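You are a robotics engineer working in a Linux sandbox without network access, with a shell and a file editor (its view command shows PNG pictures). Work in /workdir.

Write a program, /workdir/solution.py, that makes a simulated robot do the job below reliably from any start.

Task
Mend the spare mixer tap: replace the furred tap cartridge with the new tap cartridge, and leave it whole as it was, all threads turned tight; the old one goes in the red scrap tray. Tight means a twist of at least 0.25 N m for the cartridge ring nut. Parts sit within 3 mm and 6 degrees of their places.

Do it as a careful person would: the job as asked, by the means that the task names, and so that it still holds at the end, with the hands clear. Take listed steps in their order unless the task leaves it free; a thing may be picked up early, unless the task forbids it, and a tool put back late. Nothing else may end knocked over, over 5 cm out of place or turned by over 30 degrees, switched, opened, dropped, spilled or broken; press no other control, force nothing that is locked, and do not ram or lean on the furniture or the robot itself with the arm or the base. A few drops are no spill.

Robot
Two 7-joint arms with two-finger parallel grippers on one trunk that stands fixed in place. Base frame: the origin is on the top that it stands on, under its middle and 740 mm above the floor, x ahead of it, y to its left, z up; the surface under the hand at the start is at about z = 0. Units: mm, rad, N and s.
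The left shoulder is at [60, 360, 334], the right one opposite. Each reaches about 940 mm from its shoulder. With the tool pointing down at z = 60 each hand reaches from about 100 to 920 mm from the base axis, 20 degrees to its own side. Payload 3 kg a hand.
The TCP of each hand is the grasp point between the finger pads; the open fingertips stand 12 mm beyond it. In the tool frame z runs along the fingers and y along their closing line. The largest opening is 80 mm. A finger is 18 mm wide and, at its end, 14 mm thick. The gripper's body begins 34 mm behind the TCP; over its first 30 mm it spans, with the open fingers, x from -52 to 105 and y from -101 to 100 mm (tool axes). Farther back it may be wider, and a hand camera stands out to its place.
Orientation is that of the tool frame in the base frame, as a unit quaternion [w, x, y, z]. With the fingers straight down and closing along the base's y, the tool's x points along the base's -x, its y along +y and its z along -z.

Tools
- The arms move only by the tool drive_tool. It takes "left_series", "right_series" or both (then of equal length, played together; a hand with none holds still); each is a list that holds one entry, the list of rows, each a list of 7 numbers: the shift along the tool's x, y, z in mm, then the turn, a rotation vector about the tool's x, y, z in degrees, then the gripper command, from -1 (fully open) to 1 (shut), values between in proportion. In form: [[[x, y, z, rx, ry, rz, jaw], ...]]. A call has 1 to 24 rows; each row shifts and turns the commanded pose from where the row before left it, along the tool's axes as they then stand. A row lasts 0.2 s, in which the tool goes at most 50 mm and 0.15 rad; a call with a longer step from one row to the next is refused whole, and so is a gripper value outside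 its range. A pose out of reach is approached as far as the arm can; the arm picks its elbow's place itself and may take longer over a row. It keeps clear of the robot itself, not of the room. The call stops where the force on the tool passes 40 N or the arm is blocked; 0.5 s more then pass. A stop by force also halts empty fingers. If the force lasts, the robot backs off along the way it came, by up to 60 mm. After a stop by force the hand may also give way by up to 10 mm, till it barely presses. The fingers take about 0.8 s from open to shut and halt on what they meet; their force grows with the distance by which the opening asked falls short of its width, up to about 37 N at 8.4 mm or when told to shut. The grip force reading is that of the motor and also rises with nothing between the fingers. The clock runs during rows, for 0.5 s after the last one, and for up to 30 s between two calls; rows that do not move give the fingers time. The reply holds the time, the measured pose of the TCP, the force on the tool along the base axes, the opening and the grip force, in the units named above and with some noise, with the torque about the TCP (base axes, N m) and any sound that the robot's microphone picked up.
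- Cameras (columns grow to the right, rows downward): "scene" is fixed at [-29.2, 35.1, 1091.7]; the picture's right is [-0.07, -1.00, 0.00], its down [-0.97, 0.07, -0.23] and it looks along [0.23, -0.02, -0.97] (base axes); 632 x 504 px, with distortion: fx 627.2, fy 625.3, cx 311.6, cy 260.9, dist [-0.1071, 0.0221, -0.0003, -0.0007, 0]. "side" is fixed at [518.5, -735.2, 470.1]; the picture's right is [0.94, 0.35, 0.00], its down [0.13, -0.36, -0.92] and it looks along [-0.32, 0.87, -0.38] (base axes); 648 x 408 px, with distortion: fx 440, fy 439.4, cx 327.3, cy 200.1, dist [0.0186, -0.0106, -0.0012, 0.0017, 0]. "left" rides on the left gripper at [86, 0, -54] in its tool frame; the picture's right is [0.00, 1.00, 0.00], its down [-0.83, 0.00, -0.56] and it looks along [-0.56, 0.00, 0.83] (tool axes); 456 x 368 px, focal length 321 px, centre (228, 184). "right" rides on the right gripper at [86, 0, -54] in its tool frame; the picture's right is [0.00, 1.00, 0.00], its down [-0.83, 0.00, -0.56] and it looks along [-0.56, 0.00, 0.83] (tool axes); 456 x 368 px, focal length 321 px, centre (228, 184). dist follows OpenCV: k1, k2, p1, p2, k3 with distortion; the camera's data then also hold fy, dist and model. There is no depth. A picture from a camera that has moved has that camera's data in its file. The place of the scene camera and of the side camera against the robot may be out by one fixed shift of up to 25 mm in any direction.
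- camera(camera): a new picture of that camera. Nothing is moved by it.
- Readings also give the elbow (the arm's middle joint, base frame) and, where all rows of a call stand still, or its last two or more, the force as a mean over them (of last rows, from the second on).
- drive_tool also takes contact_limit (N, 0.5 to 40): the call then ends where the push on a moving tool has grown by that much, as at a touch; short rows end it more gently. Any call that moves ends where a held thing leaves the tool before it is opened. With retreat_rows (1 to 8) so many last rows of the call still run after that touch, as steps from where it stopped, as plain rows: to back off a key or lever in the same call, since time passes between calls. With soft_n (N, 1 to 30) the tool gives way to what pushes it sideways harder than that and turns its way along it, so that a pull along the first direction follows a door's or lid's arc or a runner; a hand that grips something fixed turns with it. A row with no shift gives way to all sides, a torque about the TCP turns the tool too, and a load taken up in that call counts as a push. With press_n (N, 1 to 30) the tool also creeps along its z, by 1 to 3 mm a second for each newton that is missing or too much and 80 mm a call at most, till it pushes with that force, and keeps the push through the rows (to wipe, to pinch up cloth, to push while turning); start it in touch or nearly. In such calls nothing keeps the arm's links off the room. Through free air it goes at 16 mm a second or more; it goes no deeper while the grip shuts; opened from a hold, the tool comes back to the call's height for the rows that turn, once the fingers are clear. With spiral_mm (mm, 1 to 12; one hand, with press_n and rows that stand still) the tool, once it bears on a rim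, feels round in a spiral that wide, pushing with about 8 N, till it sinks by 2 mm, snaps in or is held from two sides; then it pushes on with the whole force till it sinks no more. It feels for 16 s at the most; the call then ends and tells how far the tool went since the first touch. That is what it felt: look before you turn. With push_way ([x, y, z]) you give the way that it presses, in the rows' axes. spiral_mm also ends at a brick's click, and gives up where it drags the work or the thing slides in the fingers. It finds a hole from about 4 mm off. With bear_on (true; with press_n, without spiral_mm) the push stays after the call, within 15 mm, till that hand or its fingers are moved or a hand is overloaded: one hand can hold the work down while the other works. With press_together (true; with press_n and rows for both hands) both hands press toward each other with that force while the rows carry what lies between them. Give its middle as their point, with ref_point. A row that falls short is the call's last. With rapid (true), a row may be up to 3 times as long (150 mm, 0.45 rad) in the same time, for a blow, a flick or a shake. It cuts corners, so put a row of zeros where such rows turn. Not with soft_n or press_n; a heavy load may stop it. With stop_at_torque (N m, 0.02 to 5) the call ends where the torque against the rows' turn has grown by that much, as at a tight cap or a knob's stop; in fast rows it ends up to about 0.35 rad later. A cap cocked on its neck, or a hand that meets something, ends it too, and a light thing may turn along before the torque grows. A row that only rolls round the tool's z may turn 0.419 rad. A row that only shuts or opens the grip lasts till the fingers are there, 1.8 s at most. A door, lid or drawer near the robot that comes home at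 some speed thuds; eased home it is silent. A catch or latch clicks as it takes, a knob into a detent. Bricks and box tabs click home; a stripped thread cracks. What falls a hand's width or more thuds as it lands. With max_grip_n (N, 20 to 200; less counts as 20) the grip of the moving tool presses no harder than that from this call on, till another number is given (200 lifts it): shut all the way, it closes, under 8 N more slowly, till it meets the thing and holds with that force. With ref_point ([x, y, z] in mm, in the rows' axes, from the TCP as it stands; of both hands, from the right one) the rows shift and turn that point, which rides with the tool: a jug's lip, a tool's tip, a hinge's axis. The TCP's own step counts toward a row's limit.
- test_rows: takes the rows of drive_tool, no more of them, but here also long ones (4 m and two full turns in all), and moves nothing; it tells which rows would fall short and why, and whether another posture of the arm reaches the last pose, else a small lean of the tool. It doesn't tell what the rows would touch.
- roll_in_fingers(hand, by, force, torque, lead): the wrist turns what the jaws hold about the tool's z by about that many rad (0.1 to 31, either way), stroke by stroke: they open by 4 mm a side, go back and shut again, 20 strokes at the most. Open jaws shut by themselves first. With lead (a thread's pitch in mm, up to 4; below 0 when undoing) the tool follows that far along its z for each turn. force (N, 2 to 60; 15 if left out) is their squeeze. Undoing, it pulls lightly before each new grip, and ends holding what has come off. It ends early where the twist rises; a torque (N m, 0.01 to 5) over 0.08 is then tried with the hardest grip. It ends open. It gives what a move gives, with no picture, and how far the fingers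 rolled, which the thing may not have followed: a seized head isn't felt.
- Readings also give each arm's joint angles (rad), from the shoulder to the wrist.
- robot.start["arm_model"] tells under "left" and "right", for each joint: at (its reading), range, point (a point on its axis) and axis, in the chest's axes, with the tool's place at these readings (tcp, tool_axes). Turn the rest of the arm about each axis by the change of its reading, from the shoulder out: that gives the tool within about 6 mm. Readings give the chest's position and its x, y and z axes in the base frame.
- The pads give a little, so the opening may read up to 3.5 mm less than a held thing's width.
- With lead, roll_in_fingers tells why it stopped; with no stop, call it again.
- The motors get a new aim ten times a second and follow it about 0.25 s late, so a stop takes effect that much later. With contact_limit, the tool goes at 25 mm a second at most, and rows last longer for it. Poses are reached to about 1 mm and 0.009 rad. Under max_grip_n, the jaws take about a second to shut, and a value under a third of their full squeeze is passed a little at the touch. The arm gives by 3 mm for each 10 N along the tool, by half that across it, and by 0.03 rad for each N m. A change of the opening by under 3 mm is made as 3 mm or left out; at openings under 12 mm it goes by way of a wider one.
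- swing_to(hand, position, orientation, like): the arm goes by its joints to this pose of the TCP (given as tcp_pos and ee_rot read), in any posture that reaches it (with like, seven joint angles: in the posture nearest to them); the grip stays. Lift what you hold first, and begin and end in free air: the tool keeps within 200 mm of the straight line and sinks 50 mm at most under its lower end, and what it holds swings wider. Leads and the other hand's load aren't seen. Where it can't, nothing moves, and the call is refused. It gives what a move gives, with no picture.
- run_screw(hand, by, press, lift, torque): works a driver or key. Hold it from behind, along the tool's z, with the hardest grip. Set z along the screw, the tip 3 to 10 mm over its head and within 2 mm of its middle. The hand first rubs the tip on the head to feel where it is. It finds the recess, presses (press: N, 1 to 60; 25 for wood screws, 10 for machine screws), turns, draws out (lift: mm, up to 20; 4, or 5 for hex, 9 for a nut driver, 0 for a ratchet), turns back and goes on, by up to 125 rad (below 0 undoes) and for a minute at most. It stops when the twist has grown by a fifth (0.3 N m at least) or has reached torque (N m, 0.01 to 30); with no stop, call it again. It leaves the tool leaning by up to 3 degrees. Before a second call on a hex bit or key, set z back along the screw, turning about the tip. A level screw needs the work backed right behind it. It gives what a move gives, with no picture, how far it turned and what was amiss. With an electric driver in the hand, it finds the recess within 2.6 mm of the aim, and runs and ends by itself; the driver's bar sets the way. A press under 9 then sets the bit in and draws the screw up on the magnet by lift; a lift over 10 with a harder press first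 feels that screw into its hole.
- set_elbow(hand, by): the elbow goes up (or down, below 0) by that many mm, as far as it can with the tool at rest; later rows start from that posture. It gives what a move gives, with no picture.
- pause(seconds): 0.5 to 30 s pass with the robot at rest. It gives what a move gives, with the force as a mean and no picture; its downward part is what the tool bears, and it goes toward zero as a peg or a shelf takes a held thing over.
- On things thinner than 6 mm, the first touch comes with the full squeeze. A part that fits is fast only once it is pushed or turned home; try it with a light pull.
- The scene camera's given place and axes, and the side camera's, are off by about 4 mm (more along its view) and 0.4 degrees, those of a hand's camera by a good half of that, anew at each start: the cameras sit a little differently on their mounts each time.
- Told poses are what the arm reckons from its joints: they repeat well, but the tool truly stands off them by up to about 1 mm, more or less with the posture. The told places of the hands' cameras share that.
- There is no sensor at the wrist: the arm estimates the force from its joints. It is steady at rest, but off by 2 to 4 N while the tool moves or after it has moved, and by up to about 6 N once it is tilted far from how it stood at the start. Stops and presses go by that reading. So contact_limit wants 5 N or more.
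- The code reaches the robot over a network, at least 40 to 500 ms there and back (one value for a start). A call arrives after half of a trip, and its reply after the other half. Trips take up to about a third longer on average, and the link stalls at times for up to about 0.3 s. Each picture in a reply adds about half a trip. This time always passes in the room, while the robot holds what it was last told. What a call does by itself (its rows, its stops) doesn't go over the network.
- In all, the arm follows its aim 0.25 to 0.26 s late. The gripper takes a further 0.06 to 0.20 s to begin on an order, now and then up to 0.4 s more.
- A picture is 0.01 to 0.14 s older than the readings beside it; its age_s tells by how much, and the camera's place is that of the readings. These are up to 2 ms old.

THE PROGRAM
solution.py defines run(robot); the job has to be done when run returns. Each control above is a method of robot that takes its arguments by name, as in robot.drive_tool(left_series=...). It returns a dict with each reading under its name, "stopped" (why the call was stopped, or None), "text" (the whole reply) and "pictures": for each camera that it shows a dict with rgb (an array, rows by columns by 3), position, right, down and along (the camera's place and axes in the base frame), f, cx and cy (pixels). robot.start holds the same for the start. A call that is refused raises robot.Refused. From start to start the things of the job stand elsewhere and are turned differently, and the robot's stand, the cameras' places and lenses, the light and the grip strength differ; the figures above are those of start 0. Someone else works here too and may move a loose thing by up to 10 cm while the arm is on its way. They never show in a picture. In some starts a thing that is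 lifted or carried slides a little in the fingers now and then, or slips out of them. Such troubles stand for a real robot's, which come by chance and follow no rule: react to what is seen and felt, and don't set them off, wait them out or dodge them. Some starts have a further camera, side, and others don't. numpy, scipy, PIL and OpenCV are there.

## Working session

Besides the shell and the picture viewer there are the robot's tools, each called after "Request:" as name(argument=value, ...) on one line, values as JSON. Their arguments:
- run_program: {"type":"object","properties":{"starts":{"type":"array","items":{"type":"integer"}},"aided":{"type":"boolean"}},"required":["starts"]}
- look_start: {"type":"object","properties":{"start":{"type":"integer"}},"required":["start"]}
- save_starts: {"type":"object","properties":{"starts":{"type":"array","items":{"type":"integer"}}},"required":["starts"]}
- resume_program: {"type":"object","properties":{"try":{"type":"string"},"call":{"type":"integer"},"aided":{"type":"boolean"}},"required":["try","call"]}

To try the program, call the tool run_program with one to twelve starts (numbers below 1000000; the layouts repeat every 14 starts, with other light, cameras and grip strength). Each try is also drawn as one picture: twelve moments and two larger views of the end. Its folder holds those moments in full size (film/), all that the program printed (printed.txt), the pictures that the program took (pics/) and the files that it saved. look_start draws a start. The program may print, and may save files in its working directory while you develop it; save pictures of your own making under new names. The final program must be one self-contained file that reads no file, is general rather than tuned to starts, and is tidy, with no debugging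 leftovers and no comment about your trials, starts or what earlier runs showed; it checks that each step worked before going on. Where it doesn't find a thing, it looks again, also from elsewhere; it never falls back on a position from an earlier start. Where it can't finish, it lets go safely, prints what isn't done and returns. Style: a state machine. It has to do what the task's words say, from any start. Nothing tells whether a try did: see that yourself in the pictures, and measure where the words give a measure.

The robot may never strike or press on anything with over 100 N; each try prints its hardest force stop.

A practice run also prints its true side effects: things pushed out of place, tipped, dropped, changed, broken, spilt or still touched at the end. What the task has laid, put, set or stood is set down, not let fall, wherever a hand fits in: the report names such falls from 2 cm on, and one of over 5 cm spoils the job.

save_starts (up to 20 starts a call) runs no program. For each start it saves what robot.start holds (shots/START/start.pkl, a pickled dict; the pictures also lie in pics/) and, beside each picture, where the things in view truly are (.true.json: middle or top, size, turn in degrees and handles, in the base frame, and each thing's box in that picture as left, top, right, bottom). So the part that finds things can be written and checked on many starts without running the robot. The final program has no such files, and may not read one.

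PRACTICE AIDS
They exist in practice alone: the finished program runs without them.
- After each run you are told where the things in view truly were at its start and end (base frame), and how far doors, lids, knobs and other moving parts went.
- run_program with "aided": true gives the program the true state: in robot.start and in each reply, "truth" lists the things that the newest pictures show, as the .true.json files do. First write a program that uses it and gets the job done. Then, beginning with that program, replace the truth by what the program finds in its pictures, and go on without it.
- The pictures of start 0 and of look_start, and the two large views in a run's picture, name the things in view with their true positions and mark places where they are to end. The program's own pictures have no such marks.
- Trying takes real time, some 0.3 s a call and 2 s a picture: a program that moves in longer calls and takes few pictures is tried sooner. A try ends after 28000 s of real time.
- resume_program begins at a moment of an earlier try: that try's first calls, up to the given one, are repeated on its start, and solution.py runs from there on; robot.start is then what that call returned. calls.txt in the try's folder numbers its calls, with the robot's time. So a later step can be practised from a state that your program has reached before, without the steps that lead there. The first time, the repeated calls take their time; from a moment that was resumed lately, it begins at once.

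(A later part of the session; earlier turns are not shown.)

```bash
        return found.lie if found.share > SEEN and blue == (part is NEW) else None

    # Choosing poses.

    def poses_over(self, place, z):
        return np.array([pose_at(place, z, yaw) for yaw in np.arange(0, 360, 15.0)])

    def yaw_window(self, z, most, opening):
        """The widest range of yaw, up to the given one, through which the hand can turn over the tap."""
        arm = self.worker
        yaws = bearing(self.tap.foot - arm.shoulder) + arm.twist_middle + np.arange(-140, 141, 5.0)
        poses = np.array([pose_at(self.tap.foot, z, yaw) for yaw in yaws])
        room = np.minimum(arm.clearance(poses, ["tap"] + [part.name for part in (LEVER, NUT, OLD, NEW)], opening), 45)
        for steps in range(most // 5, 5, -1):
            least = np.lib.stride_tricks.sliding_window_view(room, steps + 1).min(axis=1)
            first = np.argmax(least - abs(np.arange(len(least)) - len(least) / 2) / 10)
            if least[first] > 8:
                return yaws[first], yaws[first + steps]
        raise Stuck("there is no room to turn the hand over the tap")

    def lever_turn_costs(self, turns):
        """What speaks against holding the lever on the tap with the hand turned so against its handle."""
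        poses = np.array([pose_at(self.tap.foot, LEVER.seat + LEVER.grip, self.tap.heading + turn) for turn in turns])
        costs = self.worker.cost(poses, HOVER, ["tap"] + [part.name for part in (LEVER, NUT, OLD, NEW)], 68.0)
        return costs + abs(wrap(np.array(turns))) / 12

    def grasps(self, part, lie):
        """Poses that take hold of the part, with its width at each and what speaks against each."""
        axis, floor, slanted = lie.axes[:, 2], part.lowest(lie), 8 < lie.tilt < 172
        if slanted:
            yaws = bearing(axis) + np.array([0.0, 180.0])
        elif part is LEVER:
            yaws = bearing(lie.axes[:, 0]) + (LEVER_TURNS if lie.tilt < 90 else np.array([90, -90, 70, -70, 110, -110]))
        else:
            yaws = np.arange(0, 360, 15.0)
        against = np.zeros(len(yaws))
        if part is LEVER and lie.tilt <= 8:
            against = np.minimum(self.lever_turn_costs(LEVER_TURNS), 70) * 1.5
        options = []
        for (rank, (height, width)), (yaw, cost), pitch in product(enumerate(part.grips), zip(yaws, against), PITCHES):
            if pitch and self.on_tap(part) and not slanted:
                continue
            pose = np.r_[lie.at((0, 0, height)), yaw, pitch]
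            rise = max(floor + 1 + fingertip_drop(pitch) - pose[2], 0)
            pose = raised(pose, rise)
            fingers = lie.local(Lie.of_tool(pose).at(FINGERS + np.sign(FINGERS) * [0, width / 2, 0]))
            if rise > 4 or any(solid.holds(fingers).any() for solid in part.solids):
                continue
            upright = wrap(pitch + np.degrees(np.arctan2(axis @ level(yaw), axis[2])) + 20) - 20
            if part is OLD:
                cost += abs(pitch)
            else:
                cost += min(abs(upright), 25) * 1.2 + 2 * max(-45 - upright, upright - 20, 0)
            options.append((pose, width, cost + 12 * (rank if lie.tilt < 45 else len(part.grips) - 1 - rank)))
        if not options:
            raise Stuck(f"the {part.name} lies so that it cannot be gripped")
        return map(np.array, zip(*options))

    def upright_pitch(self):
        """The pitch at which the held part would be upright."""
        return wrap(20 - np.degrees(np.arctan2(self.hold.axes[0, 2], -self.hold.axes[2, 2]))) - 20

    def pose_for(self, place, z, yaw, pitch=None):
        """The pose that has the held part over the place, its lowest point at z; upright, if no pitch is given."""
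        pose = pose_at(place, z, yaw, self.upright_pitch() if pitch is None else pitch)
        lie = self.hold.out_of(Lie((0, 0, 0), tool_axes(pose)))
        pose[:3] -= point(lie.at(self.part.middle) if lie.tilt > 8 else lie.foot, self.part.lowest(lie))
        return pose

    def can_set_down(self, pitch):
        pose = self.pose_for((0, 0), 0, 0, pitch)
        return pose[2] > fingertip_drop(pitch) - 1 and (Lie.of_tool(pose).at(HAND[:, :3])[:, 2] - HAND[:, 3]).min() > 4

    def free_spots(self):
        """Poses that set the held part down as upright as can be, on free table where the worker can take it again."""
        arm, part = self.arm, self.part
        pitch = next(pitch for pitch in np.linspace(self.upright_pitch(), 0, 60) if self.can_set_down(pitch) or not pitch)
        places = GRID[::3, ::3].reshape(-1, 3)
        reach = apart(places, self.worker.shoulder)
        places = places[(places[:, 0] > 80) & (apart(places, self.tap.foot) < 520) & (reach > 320) & (reach < 780)]
        room = self.room.clearance(places + 15 * UP, 0.0, arm)
        between = np.linspace(places, self.tap.foot, 12) + 40 * UP
        usable = (room > 26) & (self.room.clearance(between, 0.0, arm, self.room.things).min(axis=0) > 0)
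        wanted = 45 if abs(pitch - self.upright_pitch()) < 8 else 90
        places, costs = places[usable], (apart(places, self.tap.foot) / 12 - np.minimum(room, wanted) / 2)[usable]
        if not len(places):
            raise Stuck(f"there is no room for the {part.name}")

        yaws = np.arange(0, 360, 20.0)
        poses = places[:, None] @ np.eye(3, 5) + np.array([self.pose_for((0, 0), 0, yaw, pitch) for yaw in yaws])
        again = places[:, None] @ np.eye(3, 5) + np.array([pose_at((0, 0), part.grip, yaw) for yaw in yaws])
        if part is LEVER:
            turn = LEVER_TURNS[self.lever_turn_costs(LEVER_TURNS).argmin()]
            again[..., 3] += self.hold.out_of(Lie.of_tool(pose_at((0, 0), 0, 0, pitch))).heading + turn
        load, arm.load = arm.load, NO_LOAD
        regrasp = self.worker.cost(again, HOVER, [name for name in self.room.things if name == "unseen"], 80.0, alone=True)
        arm.load = load
        regrasp = regrasp if part is LEVER else regrasp.min(axis=1, keepdims=True)
        twisting = abs(arm.polar(poses)[..., 3] - arm.polar(arm.pose)[3]) / 30
        costs = costs[:, None] + twisting + np.minimum(regrasp, 200) + arm.cost(poses, 0, opening=70.0)
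        best = np.arange(len(places)), costs.argmin(axis=1)
        return poses[best], costs[best]

    def tray_poses(self):
        """Poses that set the old cartridge down in the tray, standing or lying."""
        arm, poses, costs = self.arm, [], []
        outward = bearing(self.tray.foot - arm.shoulder)
        for pitch, twist in product(np.arange(-35, 21, 5.0), range(-120, 121, 30)):
            tilt = abs(wrap(pitch - self.upright_pitch()))
            if self.can_set_down(pitch):
                poses.append(self.pose_for(self.tray.foot + 8 * level(outward), TRAY_FLOOR, outward + twist, pitch))
                costs.append(min(tilt, abs(tilt - 90)) * 0.8)
        poses = np.array(poses)
        return poses, costs + arm.cost(poses, HOVER, ["tray"], 50.0)

    # Going places.

    def put_away(self, arm):
        """An idle arm goes up and aside; one beside the tap points away from it, to leave the most room."""
        if arm.way_back is not None:
            return
        outward = np.sign(arm.shoulder[1])
        poses = arm.aloft(outward * np.arange(30.0, -70, -10))
        if not any(arm.travel(pose) for pose in poses[arm.clearance(poses) > arm.ROOMY]):
            if not arm.travel(arm.home):
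                raise Stuck(f"the {arm.side} arm cannot withdraw")
        arm.swing(arm.pose)
        arm.way_back = arm.polar(arm.pose)[0]
        if self.tap and apart(self.tap.foot, arm.shoulder) < 420 and arm is not self.arms[0] and len(self.fitted) < 3:
            arm.sweep(outward * np.clip(abs(wrap(bearing(arm.shoulder - self.tap.foot))) - 10, 80, 150))

    def bring_out(self, arm):
        for other in self.arms:
            if other is not arm:
                self.put_away(other)
        if arm.way_back is not None:
            turn = arm.polar(arm.pose)[0]
            for turn in np.linspace(turn, arm.way_back, int(np.ceil(abs(turn - arm.way_back) / 50)) + 1)[1:]:
                arm.swing(arm.aloft(turn))
        self.arm, arm.way_back = arm, None
        return arm

    # Handling.

    def approach(self, pose):
        if self.arm.move(pose, step=8, rest=2, contact_limit=12):
            raise Trouble(f"something is in the way of the {self.part.name}")
        self.arm.settle(0.8)

    def close_on(self, width):
        closed = self.arm.jaws(0.0, rest=5)
        if abs(closed - width) > 4.5:
            raise Trouble(f"the fingers closed to {closed:.0f} mm, not on the {self.part.name}")

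    def lift(self, from_tap):
        arm, low = self.arm, self.part.lowest(self.held())
        if from_tap:
            top = STEM_TOP if self.on_tap(OLD) or self.on_tap(NEW) else MOUTH
            arm.move(raised(arm.pose, max(top + 14 - low, 14)), step=4, rest=1)
        else:
            arm.move(raised(arm.pose, CARRY_HEIGHT), step=10, rest=1)
        self.see_held(arm.look())

    def set_down(self, z):
        """Lower the held part till it touches the surface at this height, and let go. Returns how it lay then."""
        arm = self.arm
        self.see_held(arm.look())
        arm.move(raised(arm.pose, z - 2.5 - self.part.lowest(self.held())), step=4, rest=2, contact_limit=9)
        lie = self.held()
        if self.part.lowest(lie) > z + 10:
            self.room.things[f"obstacle {len(self.room.things)}"] = [block(lie.foot, self.part.lowest(lie), 30)]
            raise Trouble(f"the {self.part.name} has touched something on its way down")
        arm.move(raised(arm.pose, max(arm.force()[2] - 2, 0) / STIFFNESS), rest=1)
        self.release()
        return lie

    def release(self):
        arm = self.arm
        width = float(arm.read("opening"))
        self.hold, arm.load = None, NO_LOAD
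        arm.jaws(min(width + 9, 80), rest=2)
        arm.jaws(min(width + 26, 80), rest=1)
        arm.move(backed_off(arm.pose, 35))
        arm.move(raised(arm.pose, max(HOVER - 35, HAND_HEIGHT - arm.pose[2])), rest=1)
        arm.settle()

    def lower_and_let_go(self):
        if self.hold:
            self.arm.move(raised(self.arm.pose, -self.part.lowest(self.held())), step=5, contact_limit=9)
        if self.arm.opening == 0:
            self.release()

    def nut_pose(self, place, yaw):
        undone = THREAD_TURN - np.clip(self.screwed, 0, THREAD_TURN)
        return pose_at(place, NUT.seat + NUT.grip + THREAD_PITCH * undone / 360, yaw)

    def grip_nut(self, yaw, again=False):
        """Take hold of the ring nut on its thread: coming from afar, or again after a stroke."""
        self.part, arm, pose = NUT, self.bring_out(self.worker), self.nut_pose(self.tap.foot, yaw)
        if again:
            arm.move(self.nut_pose(arm.pose, arm.pose[3]))
            arm.jaws(NUT.width + 16, rest=1)
            arm.drive(np.linspace(arm.pose, pose, int(np.ceil(abs(yaw - arm.pose[3]) / 22)) + 1)[1:])
            arm.settle()
        else:
            arm.jaws(NUT.width + 24)
            if arm.reach(pose[None], [0], HOVER) is None:
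                raise Stuck("the hand cannot get at the ring nut")
            self.approach(pose)
            arm.pose = pose
        self.close_on(NUT.width)
        return arm

    def stroke(self, yaw, **options):
        """Turn the gripped nut to this yaw, following its thread; screwing on, bear on it a little."""
        arm = self.arm
        pose = raised(self.nut_pose(self.tap.foot, yaw), -1.5 * (yaw < arm.pose[3]))
        rows = int(np.ceil(abs(yaw - arm.pose[3]) / 12))
        return arm.drive([*np.linspace(arm.pose, pose, rows + 1)[1:], pose], **options)

    def press_lever(self):
        """Press the lever home with the shut fingers."""
        arm = self.arm
        arm.jaws(0.0)
        arm.move(pose_at(self.tap.foot, LEVER.seat + 27 + FINGERTIP, arm.pose[3]), step=4, rest=2, contact_limit=9)
        arm.press(35, 6)
        arm.move(raised(arm.pose, 40))
        arm.jaws(68.0)


def run(robot):
    Job(robot).run()
E
python3 - <<'E'
def sub(path,pairs):
    s=open(path).read()
    for a,b in pairs:
        assert a in s,(path,a)
        s=s.replace(a,b)
    open(path,'w').write(s)
sub('/workdir/dev/src/a_head.py',[("from copy import","from contextlib import suppress\nfrom copy import"),("import product","import count, product")])
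sub('/workdir/dev/src/d_parts.py',[("        count = max(int","        arc = max(int"),("(n + 0.5) / count), 90 / count, 0) for n in range(count)]","(n + 0.5) / arc), 90 / arc, 0) for n in range(arc)]"),("for roll, dip, count in","for roll, dip, headings in"),("np.arange(count) * 360 / count","np.arange(headings) * 360 / headings")])
sub('/workdir/dev/src/f_job.py',[("FREE = (5, 5, 5, 9, 9, 9)\n","""FREE = (5, 5, 5, 9, 9, 9)
PITCHES = (0, -12, -25, -35, 12, 22, 28)                            # of the grasps worth trying
LEVER_TURNS = np.array([0, 12, -12, 24, -24, 180, 168, 192, 156, 204.0])     # of the hand against the handle
"""),("        self.scrapped, self.fitted = False, []\n","        self.scrapped, self.fitted = False, []\n        self.tried_tray = set()             # the arms that cannot reach the tray\n"),
("regrasp = self.worker.cost(again, HOVER, [name for name in self.room.things if name == \"unseen\"], 80.0, alone=True)","regrasp = self.worker.cost(again, HOVER, [\"arms\"] * (arm is not self.worker), 80.0)"),
("            total = costs + arm.cost(poses, back, ignore, opening)","            total = costs + arm.cost(poses, back, ignore + [\"arms\"] * (arm is not self.arm), opening)"),
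("            total = costs + arm.cost(poses, 0, opening=80.0)","            total = costs + arm.cost(poses, 0, [\"arms\"] * (arm is not self.arm), 80.0)"),
("arm.jaws(arm.opening, rest=2, check=False)","float(arm.read(\"opening\"))")])
sub('/workdir/dev/src/e_motion.py',[("FOREARM = np","""FINGERS = np.array(list(product((-9.5, 0, 9.5), (-22, -12, -1.5, 1.5, 12, 22), np.arange(13, -35, -4.0))))  # from the pads
CAMERA, CAMERA_AIM = np.array([86.0, 0.0, -54.0]), np.array([-0.62, 0.0, 0.78])
NO_LOAD = np.zeros((0, 4))
FOREARM = np"""),("self.load = np.zeros((0, 4))                #","self.load = NO_LOAD                         #"),
("def block(",'''def fingertip_drop(pitch):
    """How far the fingers' lowest corner is under the TCP."""
    return FINGERTIP * np.cos(np.radians(pitch)) + 9 * abs(np.sin(np.radians(pitch)))


def block('''),
("if arm is not mover for limb","if arm is not mover and \"arms\" not in ignore for limb"),
('''    def reach(self, poses, costs, back, ignore=()):
        """Go and wait so far behind the best of these poses that the arm can go on to; return that pose."""
        for index in np.argsort(costs)[:20]:
            if np.isfinite(costs[index]) and self.travel(backed_off(poses[index], back), [poses[index]], ignore):
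''','''    def reach(self, poses, costs, back, onward=0.0):
        """Go and wait so far behind the best of these poses that the arm can go on to; return that pose."""
        for index in np.argsort(costs)[:20]:
            if np.isfinite(costs[index]) and self.travel(backed_off(poses[index], back), [raised(poses[index], onward)]):
'''),
('''    def raise_elbow(self):''','''    def roll(self, **options):
        """Let the wrist screw on what the fingers hold. Tells whether the twist rose to the torque asked."""
        wrist = self.read("joint angles")[6]
        self.reply = self.robot.roll_in_fingers(hand=self.side, **options)
        self.pose = self.pose - [0, 0, 0, np.sign(self.twist_middle) * np.degrees(self.read("joint angles")[6] - wrist), 0]
        self.pose, self.opening = self.measured(), float(self.read("opening"))
        return "torque asked" in (self.reply["stopped"] or "")

    def untwist(self):
        """In free air: get back into the usual posture, if the wrist has been wound out of it."""
        if abs(self.read("joint angles") - self.posture(self.pose)).max() > 0.8:
            self.swing(self.pose)

    def raise_elbow(self):''')])
E
cat > /workdir/dev/dbg.py <<'E'

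# ---- dev only
VERBOSE=False
NAMES={LEVER:'mixer lever',NUT:'cartridge ring nut',OLD:'furred tap cartridge',NEW:'new tap cartridge'}
def _p(*a): open('dbg.txt','a').write(' '.join(str(x) for x in a)+'\n')
_fit=fit
def _wrap(name,cls=Job):
    f=getattr(cls,name)
    def g(s,*a,**k):
        n=s.robot.n; r=f(s,*a,**k)
        ex=''
        if name=='see_held': ex=f'{s.hold.foot} up {s.upright_pitch():.1f}'
        if name=='see_tap': ex=f'{r.foot-s.tap.foot}'
        if name in('see_again','confirm'): l=r if name=='confirm' else s.lies.get(a[0]); ex=f'{a[0].name} {l.foot} h{l.heading:.0f} t{l.tilt:.0f}' if l else ''
        if name=='guesses': ex=str([(f.lie.foot.round().tolist(),round(f.lie.tilt),round(float(f.share),2)) for f in r])
        _p('   ',s.robot.n,name,r if isinstance(r,(bool,np.bool_)) else '',ex,f'share {LAST[0].share:.2f}' if cls is Job else ''); return r
    setattr(cls,name,g)
LAST=[Fit(None,0,0)]
def fit(*a,**k):
    LAST[0]=_fit(*a,**k); return LAST[0]
for _n in 'see_held see_tap see_again confirm guesses check_seat shows_in_tray'.split(): _wrap(_n)
for _n in 'press roll'.split(): _wrap(_n,Arm)
def _state(name):
    f=getattr(Job,name)
    def g(s):
        if name!='decide':
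            _p(s.robot.n,f"t{s.robot.last['t']:.0f}",name.upper(),s.part.name if s.part else '',s.arm.side if s.arm else '')
            try: open(f'job{s.robot.n}.pkl','wb').write(pickle.dumps(dict(state=name,screwed=s.screwed,scrapped=s.scrapped,fitted=[p.name for p in s.fitted]))) if False else None
            except Exception: pass
        return f(s)
    setattr(Job,name,g)
for _s in State:
    if _s is not State.DONE: _state(_s.name.lower())
def run(robot):
    Job(Spy(robot,VERBOSE)).run()
E
cd /workdir; python3 - <<'E'
s=open('dev/log.py').read()
s=s.replace("                if s.verbose: print(f'  {s.n} pic","                if True: _p(f'  {s.n} pic").replace("if bad and s.verbose: print(","if bad: _p(").replace("                if s.verbose: print(f\"  {s.n} {name[:5]}","                _p(f\"  {s.n} {name[:5]}").replace("print('   REFUSED'","_p('   REFUSED'")
open('dev/log.py','w').write(s)
E
dev/build.sh dev/log.py dev/dbg.py
```

```text
1697 solution.py
```

Request:
run_program(starts=[33], aided=true)

```text
start 33: the program ran to its end; ended at 908 s after 556 calls; force stops 0; side effects: none; picture: runs/032_start33/film.png
truly, at the start (base frame, mm): new tap cartridge middle [128.0, 31.0, 34.0], turned 96.0 degrees; cartridge ring nut middle [260.0, 240.0, 96.0], turned 180.0 degrees; mixer lever middle [260.0, 274.0, 129.0], turned 180.0 degrees; scrap dish top [255.0, -260.0, 4.0], turned -90.0 degrees; hobby tool box lid middle [684.0, 590.0, 167.0], turned to -0.0 degrees (shut 0.0, open 105.0); leaflet middle [632.0, 127.0, 133.0], turned -105.0 degrees; hobby tool box middle [685.0, 590.0, 62.0], turned -90.0 degrees; third socket switch middle [808.0, -305.0, 287.0], turned to -7.0 degrees (shut -7.0, open 7.0)
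truly, at the end (base frame, mm): new tap cartridge middle [260.0, 240.0, 95.0], turned 130.0 degrees; cartridge ring nut middle [260.0, 240.0, 96.0], turned -30.0 degrees; mixer lever middle [260.0, 274.0, 129.0], turned 180.0 degrees; furred tap cartridge middle [245.0, -263.0, 38.0], turned 141.0 degrees; scrap dish top [255.0, -260.0, 4.0], turned -90.0 degrees; fourth socket switch middle [808.0, -335.0, 287.0], turned to 7.0 degrees (shut -7.0, open 7.0); third socket switch middle [808.0, -305.0, 287.0], turned to -7.0 degrees (shut -7.0, open 7.0)
truly, parts that move: hobby tool box lid turns from 0 (shut) to 105 (open) degrees: -0 at the start, -0 to -0 on the way, -0 at the end; third socket switch turns from -7 (shut) to 7 (open) degrees: -7 at the start, -7 to -7 on the way, -7 at the end; fourth socket switch turns from -7 (shut) to 7 (open) degrees: 7 at the start, 7 to 7 on the way, 7 at the end
fetch: the right arm was stopped: stopped in row 5 (right hand): the held thing left the tool; the commanded pose is now the measured one
Looking for the new cartridge.
Looking for the new cartridge.
Looking for the new cartridge.
mount: the fingers are empty
Looking for the lever.
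mount: the right arm was stopped: stopped in row 5 (right hand): the held thing left the tool; the commanded pose is now the measured one
recover: the fingers are empty
Looking for the lever.
The lever does not go on; taking it anew.
The tap has its new cartridge, and the old one is in the scrap tray.
```

```bash
cd /workdir; grep -v -E '^  [0-9]+ (drive|pic|set_e|swing|test)' runs/032_start33/dbg.txt | cut -c1-170
```

```text
0 t0 SURVEY  
18 t55 MEASURE_TAP  right
38 t81 FETCH lever right
    42 see_again True lever [259.2 239.4 113.5] h-270 t0 share 0.41
    44 see_again True lever [259.1 237.4 113.5] h-270 t0 share 0.38
    48 see_held  [-1.   0.7 10.9] up -5.6 share 0.21
48 t99 PARK lever right
    52 see_held  [-1.1  0.4 12.2] up -4.4 share 0.15
60 t120 UNSCREW ring nut right
    121 see_held  [-1.5 -0.7 14.8] up 0.5 share 0.26
121 t231 PARK ring nut right
    126 see_held  [-0.6  0.8 14.5] up 0.4 share 0.32
133 t253 FETCH old cartridge right
    138 see_again True old cartridge [259.8 240.3  61. ] h-270 t0 share 0.45
    140 see_again True old cartridge [259.8 240.7  61. ] h89 t0 share 0.41
    145 see_held  [-0.7  0.7 51.2] up -1.1 share 0.43
145 t270 SCRAP old cartridge right
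    151 see_held  [-1.   0.3 51. ] up -1.6 share 0.47
    158 shows_in_tray True  share 0.47
158 t288 FETCH new cartridge right
    163 see_again True new cartridge [126.4  31.4   0. ] h-0 t0 share 0.54
    166 see_again True new cartridge [126.1  31.5   0. ] h0 t0 share 0.58
169 t307 RECOVER new cartridge right
    171 see_held  [10.3 -0.2 50. ] up 11.7 share 0.02
171 t309 MOUNT new cartridge right
    176 see_held  [10.3 -0.2 50. ] up 11.7 share 0.08
    176 see_tap  [0. 0. 0.] share 0.07
    182 see_held  [10.3 -0.2 50. ] up 11.7 share 0.03
    182 see_tap  [0. 0. 0.] share 0.12
    191 press False  
    197 see_tap  [ 0.3  0.9 -0.8] share 0.32
    197 check_seat False  share 0.01
197 t349 SEARCH new cartridge right
    201 guesses  [([134.0, 154.0, 17.0], 90, 0.61), ([290.0, 298.0, 24.0], 90, 0.19)] share 0.18
    205 confirm  new cartridge [133.9 153.6  17.3] h-22 t90 share 0.50
205 t359 FETCH new cartridge right
    210 see_again True new cartridge [133.8 153.7  17.3] h-22 t90 share 0.54
    213 see_again True new cartridge [133.3 153.3  17.3] h-22 t90 share 0.47
    219 see_held  [-21.4   0.3   2.3] up -89.0 share 0.33
219 t378 MOUNT new cartridge right
219 t378 PARK new cartridge right
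    223 see_held  [-21.9   0.2   2.1] up -88.9 share 0.49
229 t398 SEARCH new cartridge right
    233 guesses  [([387.0, 71.0, 17.0], 90, 0.54)] share -0.02
    237 confirm  new cartridge [387.2  71.2  17.3] h-33 t90 share 0.51
237 t407 FETCH new cartridge right
    241 see_again True new cartridge [387.2  70.7  17.3] h-32 t90 share 0.55
    244 see_again True new cartridge [387.8  70.   17.3] h-32 t90 share 0.41
    248 see_held  [-19.8   0.5   9. ] up -67.6 share 0.24
248 t424 MOUNT new cartridge right
248 t424 PARK new cartridge right
    251 see_held  [-20.7   0.7   9.4] up -67.3 share 0.29
257 t441 SEARCH new cartridge right
    262 guesses  [([396.0, 96.0, 0.0], 0, 0.47)] share 0.11
    267 confirm  new cartridge [396.7  95.9   0. ] h1 t0 share 0.45
267 t453 FETCH new cartridge right
    272 see_again True new cartridge [396.9  95.8   0. ] h0 t0 share 0.56
    275 see_again True new cartridge [397.   95.8   0. ] h-0 t0 share 0.59
    279 see_held  [ 0.1  0.7 50.4] up 0.3 share 0.28
279 t470 MOUNT new cartridge right
    283 see_held  [-0.2  1.  50.4] up 0.7 share 0.47
    283 see_tap  [ 0.   0.2 -0.6] share 0.39
    290 press False  
    296 see_tap  [0.  0.2 0.4] share 0.51
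    296 check_seat True  share 0.46
296 t494 FETCH ring nut right
    301 see_again True ring nut [279.7  75.5   0. ] h-96 t0 share 0.48
301 t499 FETCH ring nut right
    305 see_again True ring nut [279.6  75.3   0. ] h-97 t0 share 0.51
    308 see_again True ring nut [279.5  75.3   0. ] h-97 t0 share 0.45
    312 see_held  [-0.7  0.4 13.6] up -0.1 share 0.47
312 t514 MOUNT ring nut right
    317 see_held  [-1.8 -0.5 13.6] up -1.2 share 0.30
    317 see_tap  [-0.3  0.3 -0.4] share 0.40
    321 press False  
    327 see_tap  [ 0.1  0.4 -0.2] share 0.40
    327 check_seat True  share 0.29
327 t537 TIGHTEN ring nut right
  379 roll_ r t648 [260.3 239.6  96.8] 97.5 0.4 F[ 1.6 -1.8 -3.8] Mz0.14 o73.9 g0 q3 0.2 the twist at the wrist rose to the torque asked for ['fingers rolled: 1.117', 'st
    379 roll True  
    384 see_tap  [0.  0.2 0.5] share 0.47
    384 check_seat True  share 0.19
384 t653 FETCH lever right
    388 see_again True lever [416.8 280.4   0. ] h72 t0 share 0.22
    390 see_again True lever [415.4 277.8   0. ] h71 t0 share 0.57
    396 see_held  [ 1.3  0.5 12.3] up 6.9 share 0.05
396 t670 MOUNT lever right
398 t672 RECOVER lever right
400 t676 SEARCH lever right
    404 guesses  [([411.0, 281.0, 0.0], 0, 0.34)] share 0.10
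    408 confirm  lever [411.2 282.1   0. ] h84 t0 share 0.29
408 t687 FETCH lever right
    413 see_again True lever [410.3 280.4   0. ] h83 t0 share 0.41
    415 see_again True lever [410.7 280.6   0. ] h84 t0 share 0.46
    419 see_held  [-1.4  0.6 12.9] up -0.0 share 0.15
419 t705 MOUNT lever right
421 t707 RECOVER lever right
422 t709 RECOVER lever right
424 t713 SEARCH lever right
    429 guesses  [([369.0, 283.0, 0.0], 0, 0.41), ([287.0, 285.0, 27.0], 90, 0.34)] share 0.06
    434 confirm  lever [368.  283.2   0. ] h-4 t0 share 0.28
434 t729 FETCH lever right
    440 see_again True lever [368.8 283.3   0. ] h-4 t0 share 0.48
    442 see_again True lever [368.4 283.6   0. ] h-4 t0 share 0.36
    447 see_held  [-3.4 -0.1 14.4] up -12.2 share 0.47
447 t752 MOUNT lever right
447 t752 PARK lever right
    450 see_held  [-3.9  0.5 13.9] up -12.2 share 0.32
457 t772 FETCH lever right
    461 see_again True lever [417.  256.3   0. ] h63 t0 share 0.23
    465 see_again True lever [415.7 254.3   0. ] h63 t0 share 0.55
    470 see_held  [ 2.2  0.4 12.7] up 7.1 share 0.11
470 t789 MOUNT lever right
    474 see_held  [ 1.8  0.2 12.3] up 7.1 share 0.26
    474 see_tap  [0.1 0.3 0.7] share 0.47
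    479 see_held  [ 1.4  0.5 12.3] up 6.2 share 0.26
    479 see_tap  [-0.1  0.7  0.6] share 0.47
    484 see_held  [ 1.3  0.7 12.8] up 5.3 share 0.25
    484 see_tap  [-0.2  0.3  0.5] share 0.45
    488 see_held  [ 1.   0.6 12.6] up 4.5 share 0.23
    488 see_tap  [-0.1  0.3  0.5] share 0.46
    494 see_held  [ 0.2  0.1 13.8] up 4.1 share 0.17
    494 see_tap  [-0.1  0.2  0.8] share 0.45
    500 see_held  [ 0.   0.7 13.7] up 4.1 share 0.36
    500 see_tap  [-0.   0.2  0.8] share 0.45
504 t832 PARK lever right
    510 see_held  [-0.8  0.4 14.5] up 3.8 share 0.30
516 t853 FETCH lever right
    521 see_again True lever [343.9  85.9   0. ] h60 t0 share 0.32
    523 see_again True lever [343.7  85.1   0. ] h60 t0 share 0.49
    528 see_held  [ 1.1  0.3 12.8] up 6.3 share 0.18
528 t868 MOUNT lever right
    533 see_held  [-0.7  0.4 11.6] up -0.6 share 0.28
    533 see_tap  [0.  0.4 0.4] share 0.47
    539 see_held  [-1.4  0.3 12.2] up -0.7 share 0.30
    539 see_tap  [-0.   0.1  1. ] share 0.46
    546 press True  
    552 see_tap  [ 0.1 -0.   0. ] share 0.51
    552 check_seat True  share 0.47
552 t901 INSPECT  right
    556 shows_in_tray True  share 0.47
```

```bash
cd /workdir; ls; ls dev dev/src; wc -l dev/src/*; cat dev/build.sh; cat dev/src/a_head.py dev/src/b_view.py
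```

```text
__pycache__
dev
pics
runs
shots
solution.py
start0
dev:
build.sh
dbg.py
dims.pkl
dims2.pkl
k1.py
kin.py
lg.py
lib0.py
lib1.py
log.py
m1.png
m2.png
m3.png
mont.py
mounts.pkl
mounts3.pkl
pr.sh
pv.py
sh.py
src
src_v1
stub.py
t0.py
t1.py
t10.py
t11.py
t12.py
t13.py
t14.py
t15.py
t16.py
t2.py
t3.py
t4.py
t5.py
t6.py
t7.py
t8.py
t9.py
x1.py
x2.py

dev/src:
a_head.py
b_view.py
c_survey.py
d_parts.py
e_motion.py
f_job.py
   90 dev/src/a_head.py
   91 dev/src/b_view.py
   88 dev/src/c_survey.py
  255 dev/src/d_parts.py
  346 dev/src/e_motion.py
  758 dev/src/f_job.py
 1628 total
#!/bin/bash
# build.sh [extra dev files...]
cd /workdir; cat dev/src/[a-y]_*.py > solution.py; for f in "$@"; do cat $f >> solution.py; done; python3 -m py_compile solution.py && wc -l solution.py
"""Mend the spare mixer tap: change its cartridge and put the old one in the scrap tray.

The job is a state machine (class Job, at the end). Lengths are in mm and angles in degrees. A
hand's pose is the array [x, y, z, yaw, pitch]: yaw is the way its camera faces, and pitch swings
the fingertips from straight down toward that way, so the closing line always stays level.
"""
from contextlib import suppress
from copy import copy
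from enum import Enum, auto
from functools import cached_property
from itertools import count, product
from typing import NamedTuple

import cv2
import numpy as np
from scipy import ndimage, optimize
from scipy.spatial.transform import Rotation

UP = np.array([0.0, 0.0, 1.0])


class Trouble(Exception):
    """A step did not work out; the state machine may try it again."""


class Stuck(Exception):
    """The job cannot be finished."""


# ---------------------------------------------------------------------------------- geometry

def wrap(angle):
    return (angle + 180.0) % 360.0 - 180.0


def unit(vector):
    return vector / np.linalg.norm(vector, axis=-1, keepdims=True)


def level(angle):
    """The level unit vector that points at this angle from the base's x axis."""
    angle = np.radians(angle)
    return np.stack([np.cos(angle), np.sin(angle), 0.0 * angle], axis=-1)


def bearing(vector):
    return np.degrees(np.arctan2(vector[..., 1], vector[..., 0]))


def point(place, z):
    return np.array([place[0], place[1], z], float)


def pose_at(place, z, yaw, pitch=0.0):
    return np.array([place[0], place[1], z, yaw, pitch], float)


def tool_axes(pose):
    """The tool's x, y and z axes, as columns, for one pose or an array of them."""
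    ahead, pitch = level(pose[..., 3]), np.radians(pose[..., 4:5])
    x = -np.cos(pitch) * ahead - np.sin(pitch) * UP
    z = np.sin(pitch) * ahead - np.cos(pitch) * UP
    return np.stack([x, np.cross(z, x), z], axis=-1)


def pose_of(place, axes):
    """The pose of a tool with these axes, leaving out any slant of its closing line."""
    yaw = bearing(axes[:, 1]) - 90
    return np.r_[place, yaw, np.degrees(np.arctan2(axes[:, 2] @ level(yaw), -axes[2, 2]))]


def apart(a, b):
    """The level distance between places."""
    return np.linalg.norm(a[..., :2] - b[..., :2], axis=-1)


def raised(pose, height):
    return pose + [0, 0, height, 0, 0]


def backed_off(pose, distance):
    """The pose moved back along its own fingers."""
    return pose - distance * tool_axes(pose)[..., 2] @ np.eye(3, 5)


def distance_to_segment(points, a, b):
    along = np.clip((points - a) @ (b - a) / max((b - a) @ (b - a), 1e-9), 0, 1)
    return np.linalg.norm(points - a - along[..., None] * (b - a), axis=-1)


# ---------------------------------------------------------------------------------- pictures

TABLE_TINT = np.array([-0.14, 0.0, -0.25])       # log red, green and blue less log green


class View:
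    """One picture with the camera that took it."""

    def __init__(self, picture):
        self.rgb = np.ascontiguousarray(picture["rgb"][..., :3])
        self.told_origin = np.array(picture["position"], float)
        self.told_axes = unit(np.array([picture[k] for k in ("right", "down", "along")], float))
        self.focal = np.array([picture["f"], picture.get("fy", picture["f"])], float)
        self.centre = np.array([picture["cx"], picture["cy"]], float) - 0.5
        self.lens = np.array(picture.get("dist", np.zeros(5)), float)
        self.origin, self.axes = self.told_origin, self.told_axes

    def correct(self, mount):
        """Apply the error of the camera's mount: a shift and a turn, in the camera's own axes."""
        self.origin = self.told_origin + mount[:3] @ self.told_axes
        self.axes = Rotation.from_rotvec(np.radians(mount[3:])).as_matrix() @ self.told_axes
        return self

    def project(self, points):
        """The pixels of these points; far outside the picture for those that it cannot show."""
        local = (points - self.origin) @ self.axes.T
        flat = local[..., :2] / np.maximum(local[..., 2:], 1e-3)
        square = np.minimum((flat ** 2).sum(axis=-1, keepdims=True), 2.0)
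        return flat * (1 + self.lens[0] * square + self.lens[1] * square ** 2) * self.focal + self.centre

    def on_level(self, pixels, z):
        """The points at height z that these pixels show."""
        seen = flat = (np.asarray(pixels, float) - self.centre) / self.focal
        for _ in range(5):
            square = (flat ** 2).sum(axis=-1, keepdims=True)
            flat = seen / (1 + self.lens[0] * square + self.lens[1] * square ** 2)
        rays = flat @ self.axes[:2] + self.axes[2]
        return self.origin + rays * (z - self.origin[2]) / np.minimum(rays[..., 2:], -1e-3)

    def from_above(self, image, points):
        """An image of this view, redrawn on a grid of points; zero where it shows nothing."""
        pixels = np.clip(self.project(points), -10, 5000).astype(np.float32)
        return cv2.remap(image.astype(np.float32), pixels, None, cv2.INTER_LINEAR)

    @cached_property
    def logs(self):
        """Log red, green and blue, with the colour cast taken out by the table's known green."""
        logs = np.log(cv2.GaussianBlur(self.rgb.astype(np.float32), (0, 0), 0.7) + 12)
        tint = logs - logs[..., 1:2]
        green = (tint[..., 0] < -0.02) & (tint[..., 2] < -0.05) & (tint @ [0.65, 0, 0.35] < -0.09)
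        if green.mean() > 0.05:
            logs -= np.clip(np.median(tint[green], axis=0) - TABLE_TINT, -0.15, 0.15).astype(np.float32)
        return logs

    @cached_property
    def blue(self):
        r, g, b = cv2.split(self.logs)
        return np.clip(np.minimum((b - g) / 0.2, (b - r - 0.12) / 0.3), 0, 1)

    @cached_property
    def red(self):
        r, g, b = cv2.split(self.logs)
        return (r - g > 0.45) & (g - b < 0.6 * (r - g))

    @cached_property
    def table(self):
        r, g, b = cv2.split(self.logs)
        return (g - 0.65 * r - 0.35 * b > 0.08) & (g > r + 0.01) & (g > b)

    @cached_property
    def edges(self):
        """Each pixel's edge, fine and blurred: its strength times the phasor of twice its direction."""
        image = cv2.GaussianBlur(np.sqrt(self.rgb.astype(np.float32) + 6), (0, 0), 0.8)
        slope = (cv2.Scharr(image, -1, 1, 0) + 1j * cv2.Scharr(image, -1, 0, 1)) / 32
        phasor = (slope ** 2).mean(axis=2)
        strength = np.sqrt(abs(phasor)) + 1e-6
        phasor /= strength * (ndimage.maximum_filter(strength, 5) + 2.5 * np.median(strength) + 0.02)
        return [ndimage.gaussian_filter(phasor, blur) for blur in (0.0, 1.8)]


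def blobs(mask):
    """The connected patches of a mask, each as an array of (column, row) pairs."""
    labels, _ = ndimage.label(mask, np.ones((3, 3)))
    return [np.argwhere(labels[box] == n + 1)[:, ::-1] + [box[1].start, box[0].start]
            for n, box in enumerate(ndimage.find_objects(labels))]


def disc(radius):
    return cv2.getStructuringElement(cv2.MORPH_ELLIPSE, (2 * round(radius) + 1,) * 2)
```

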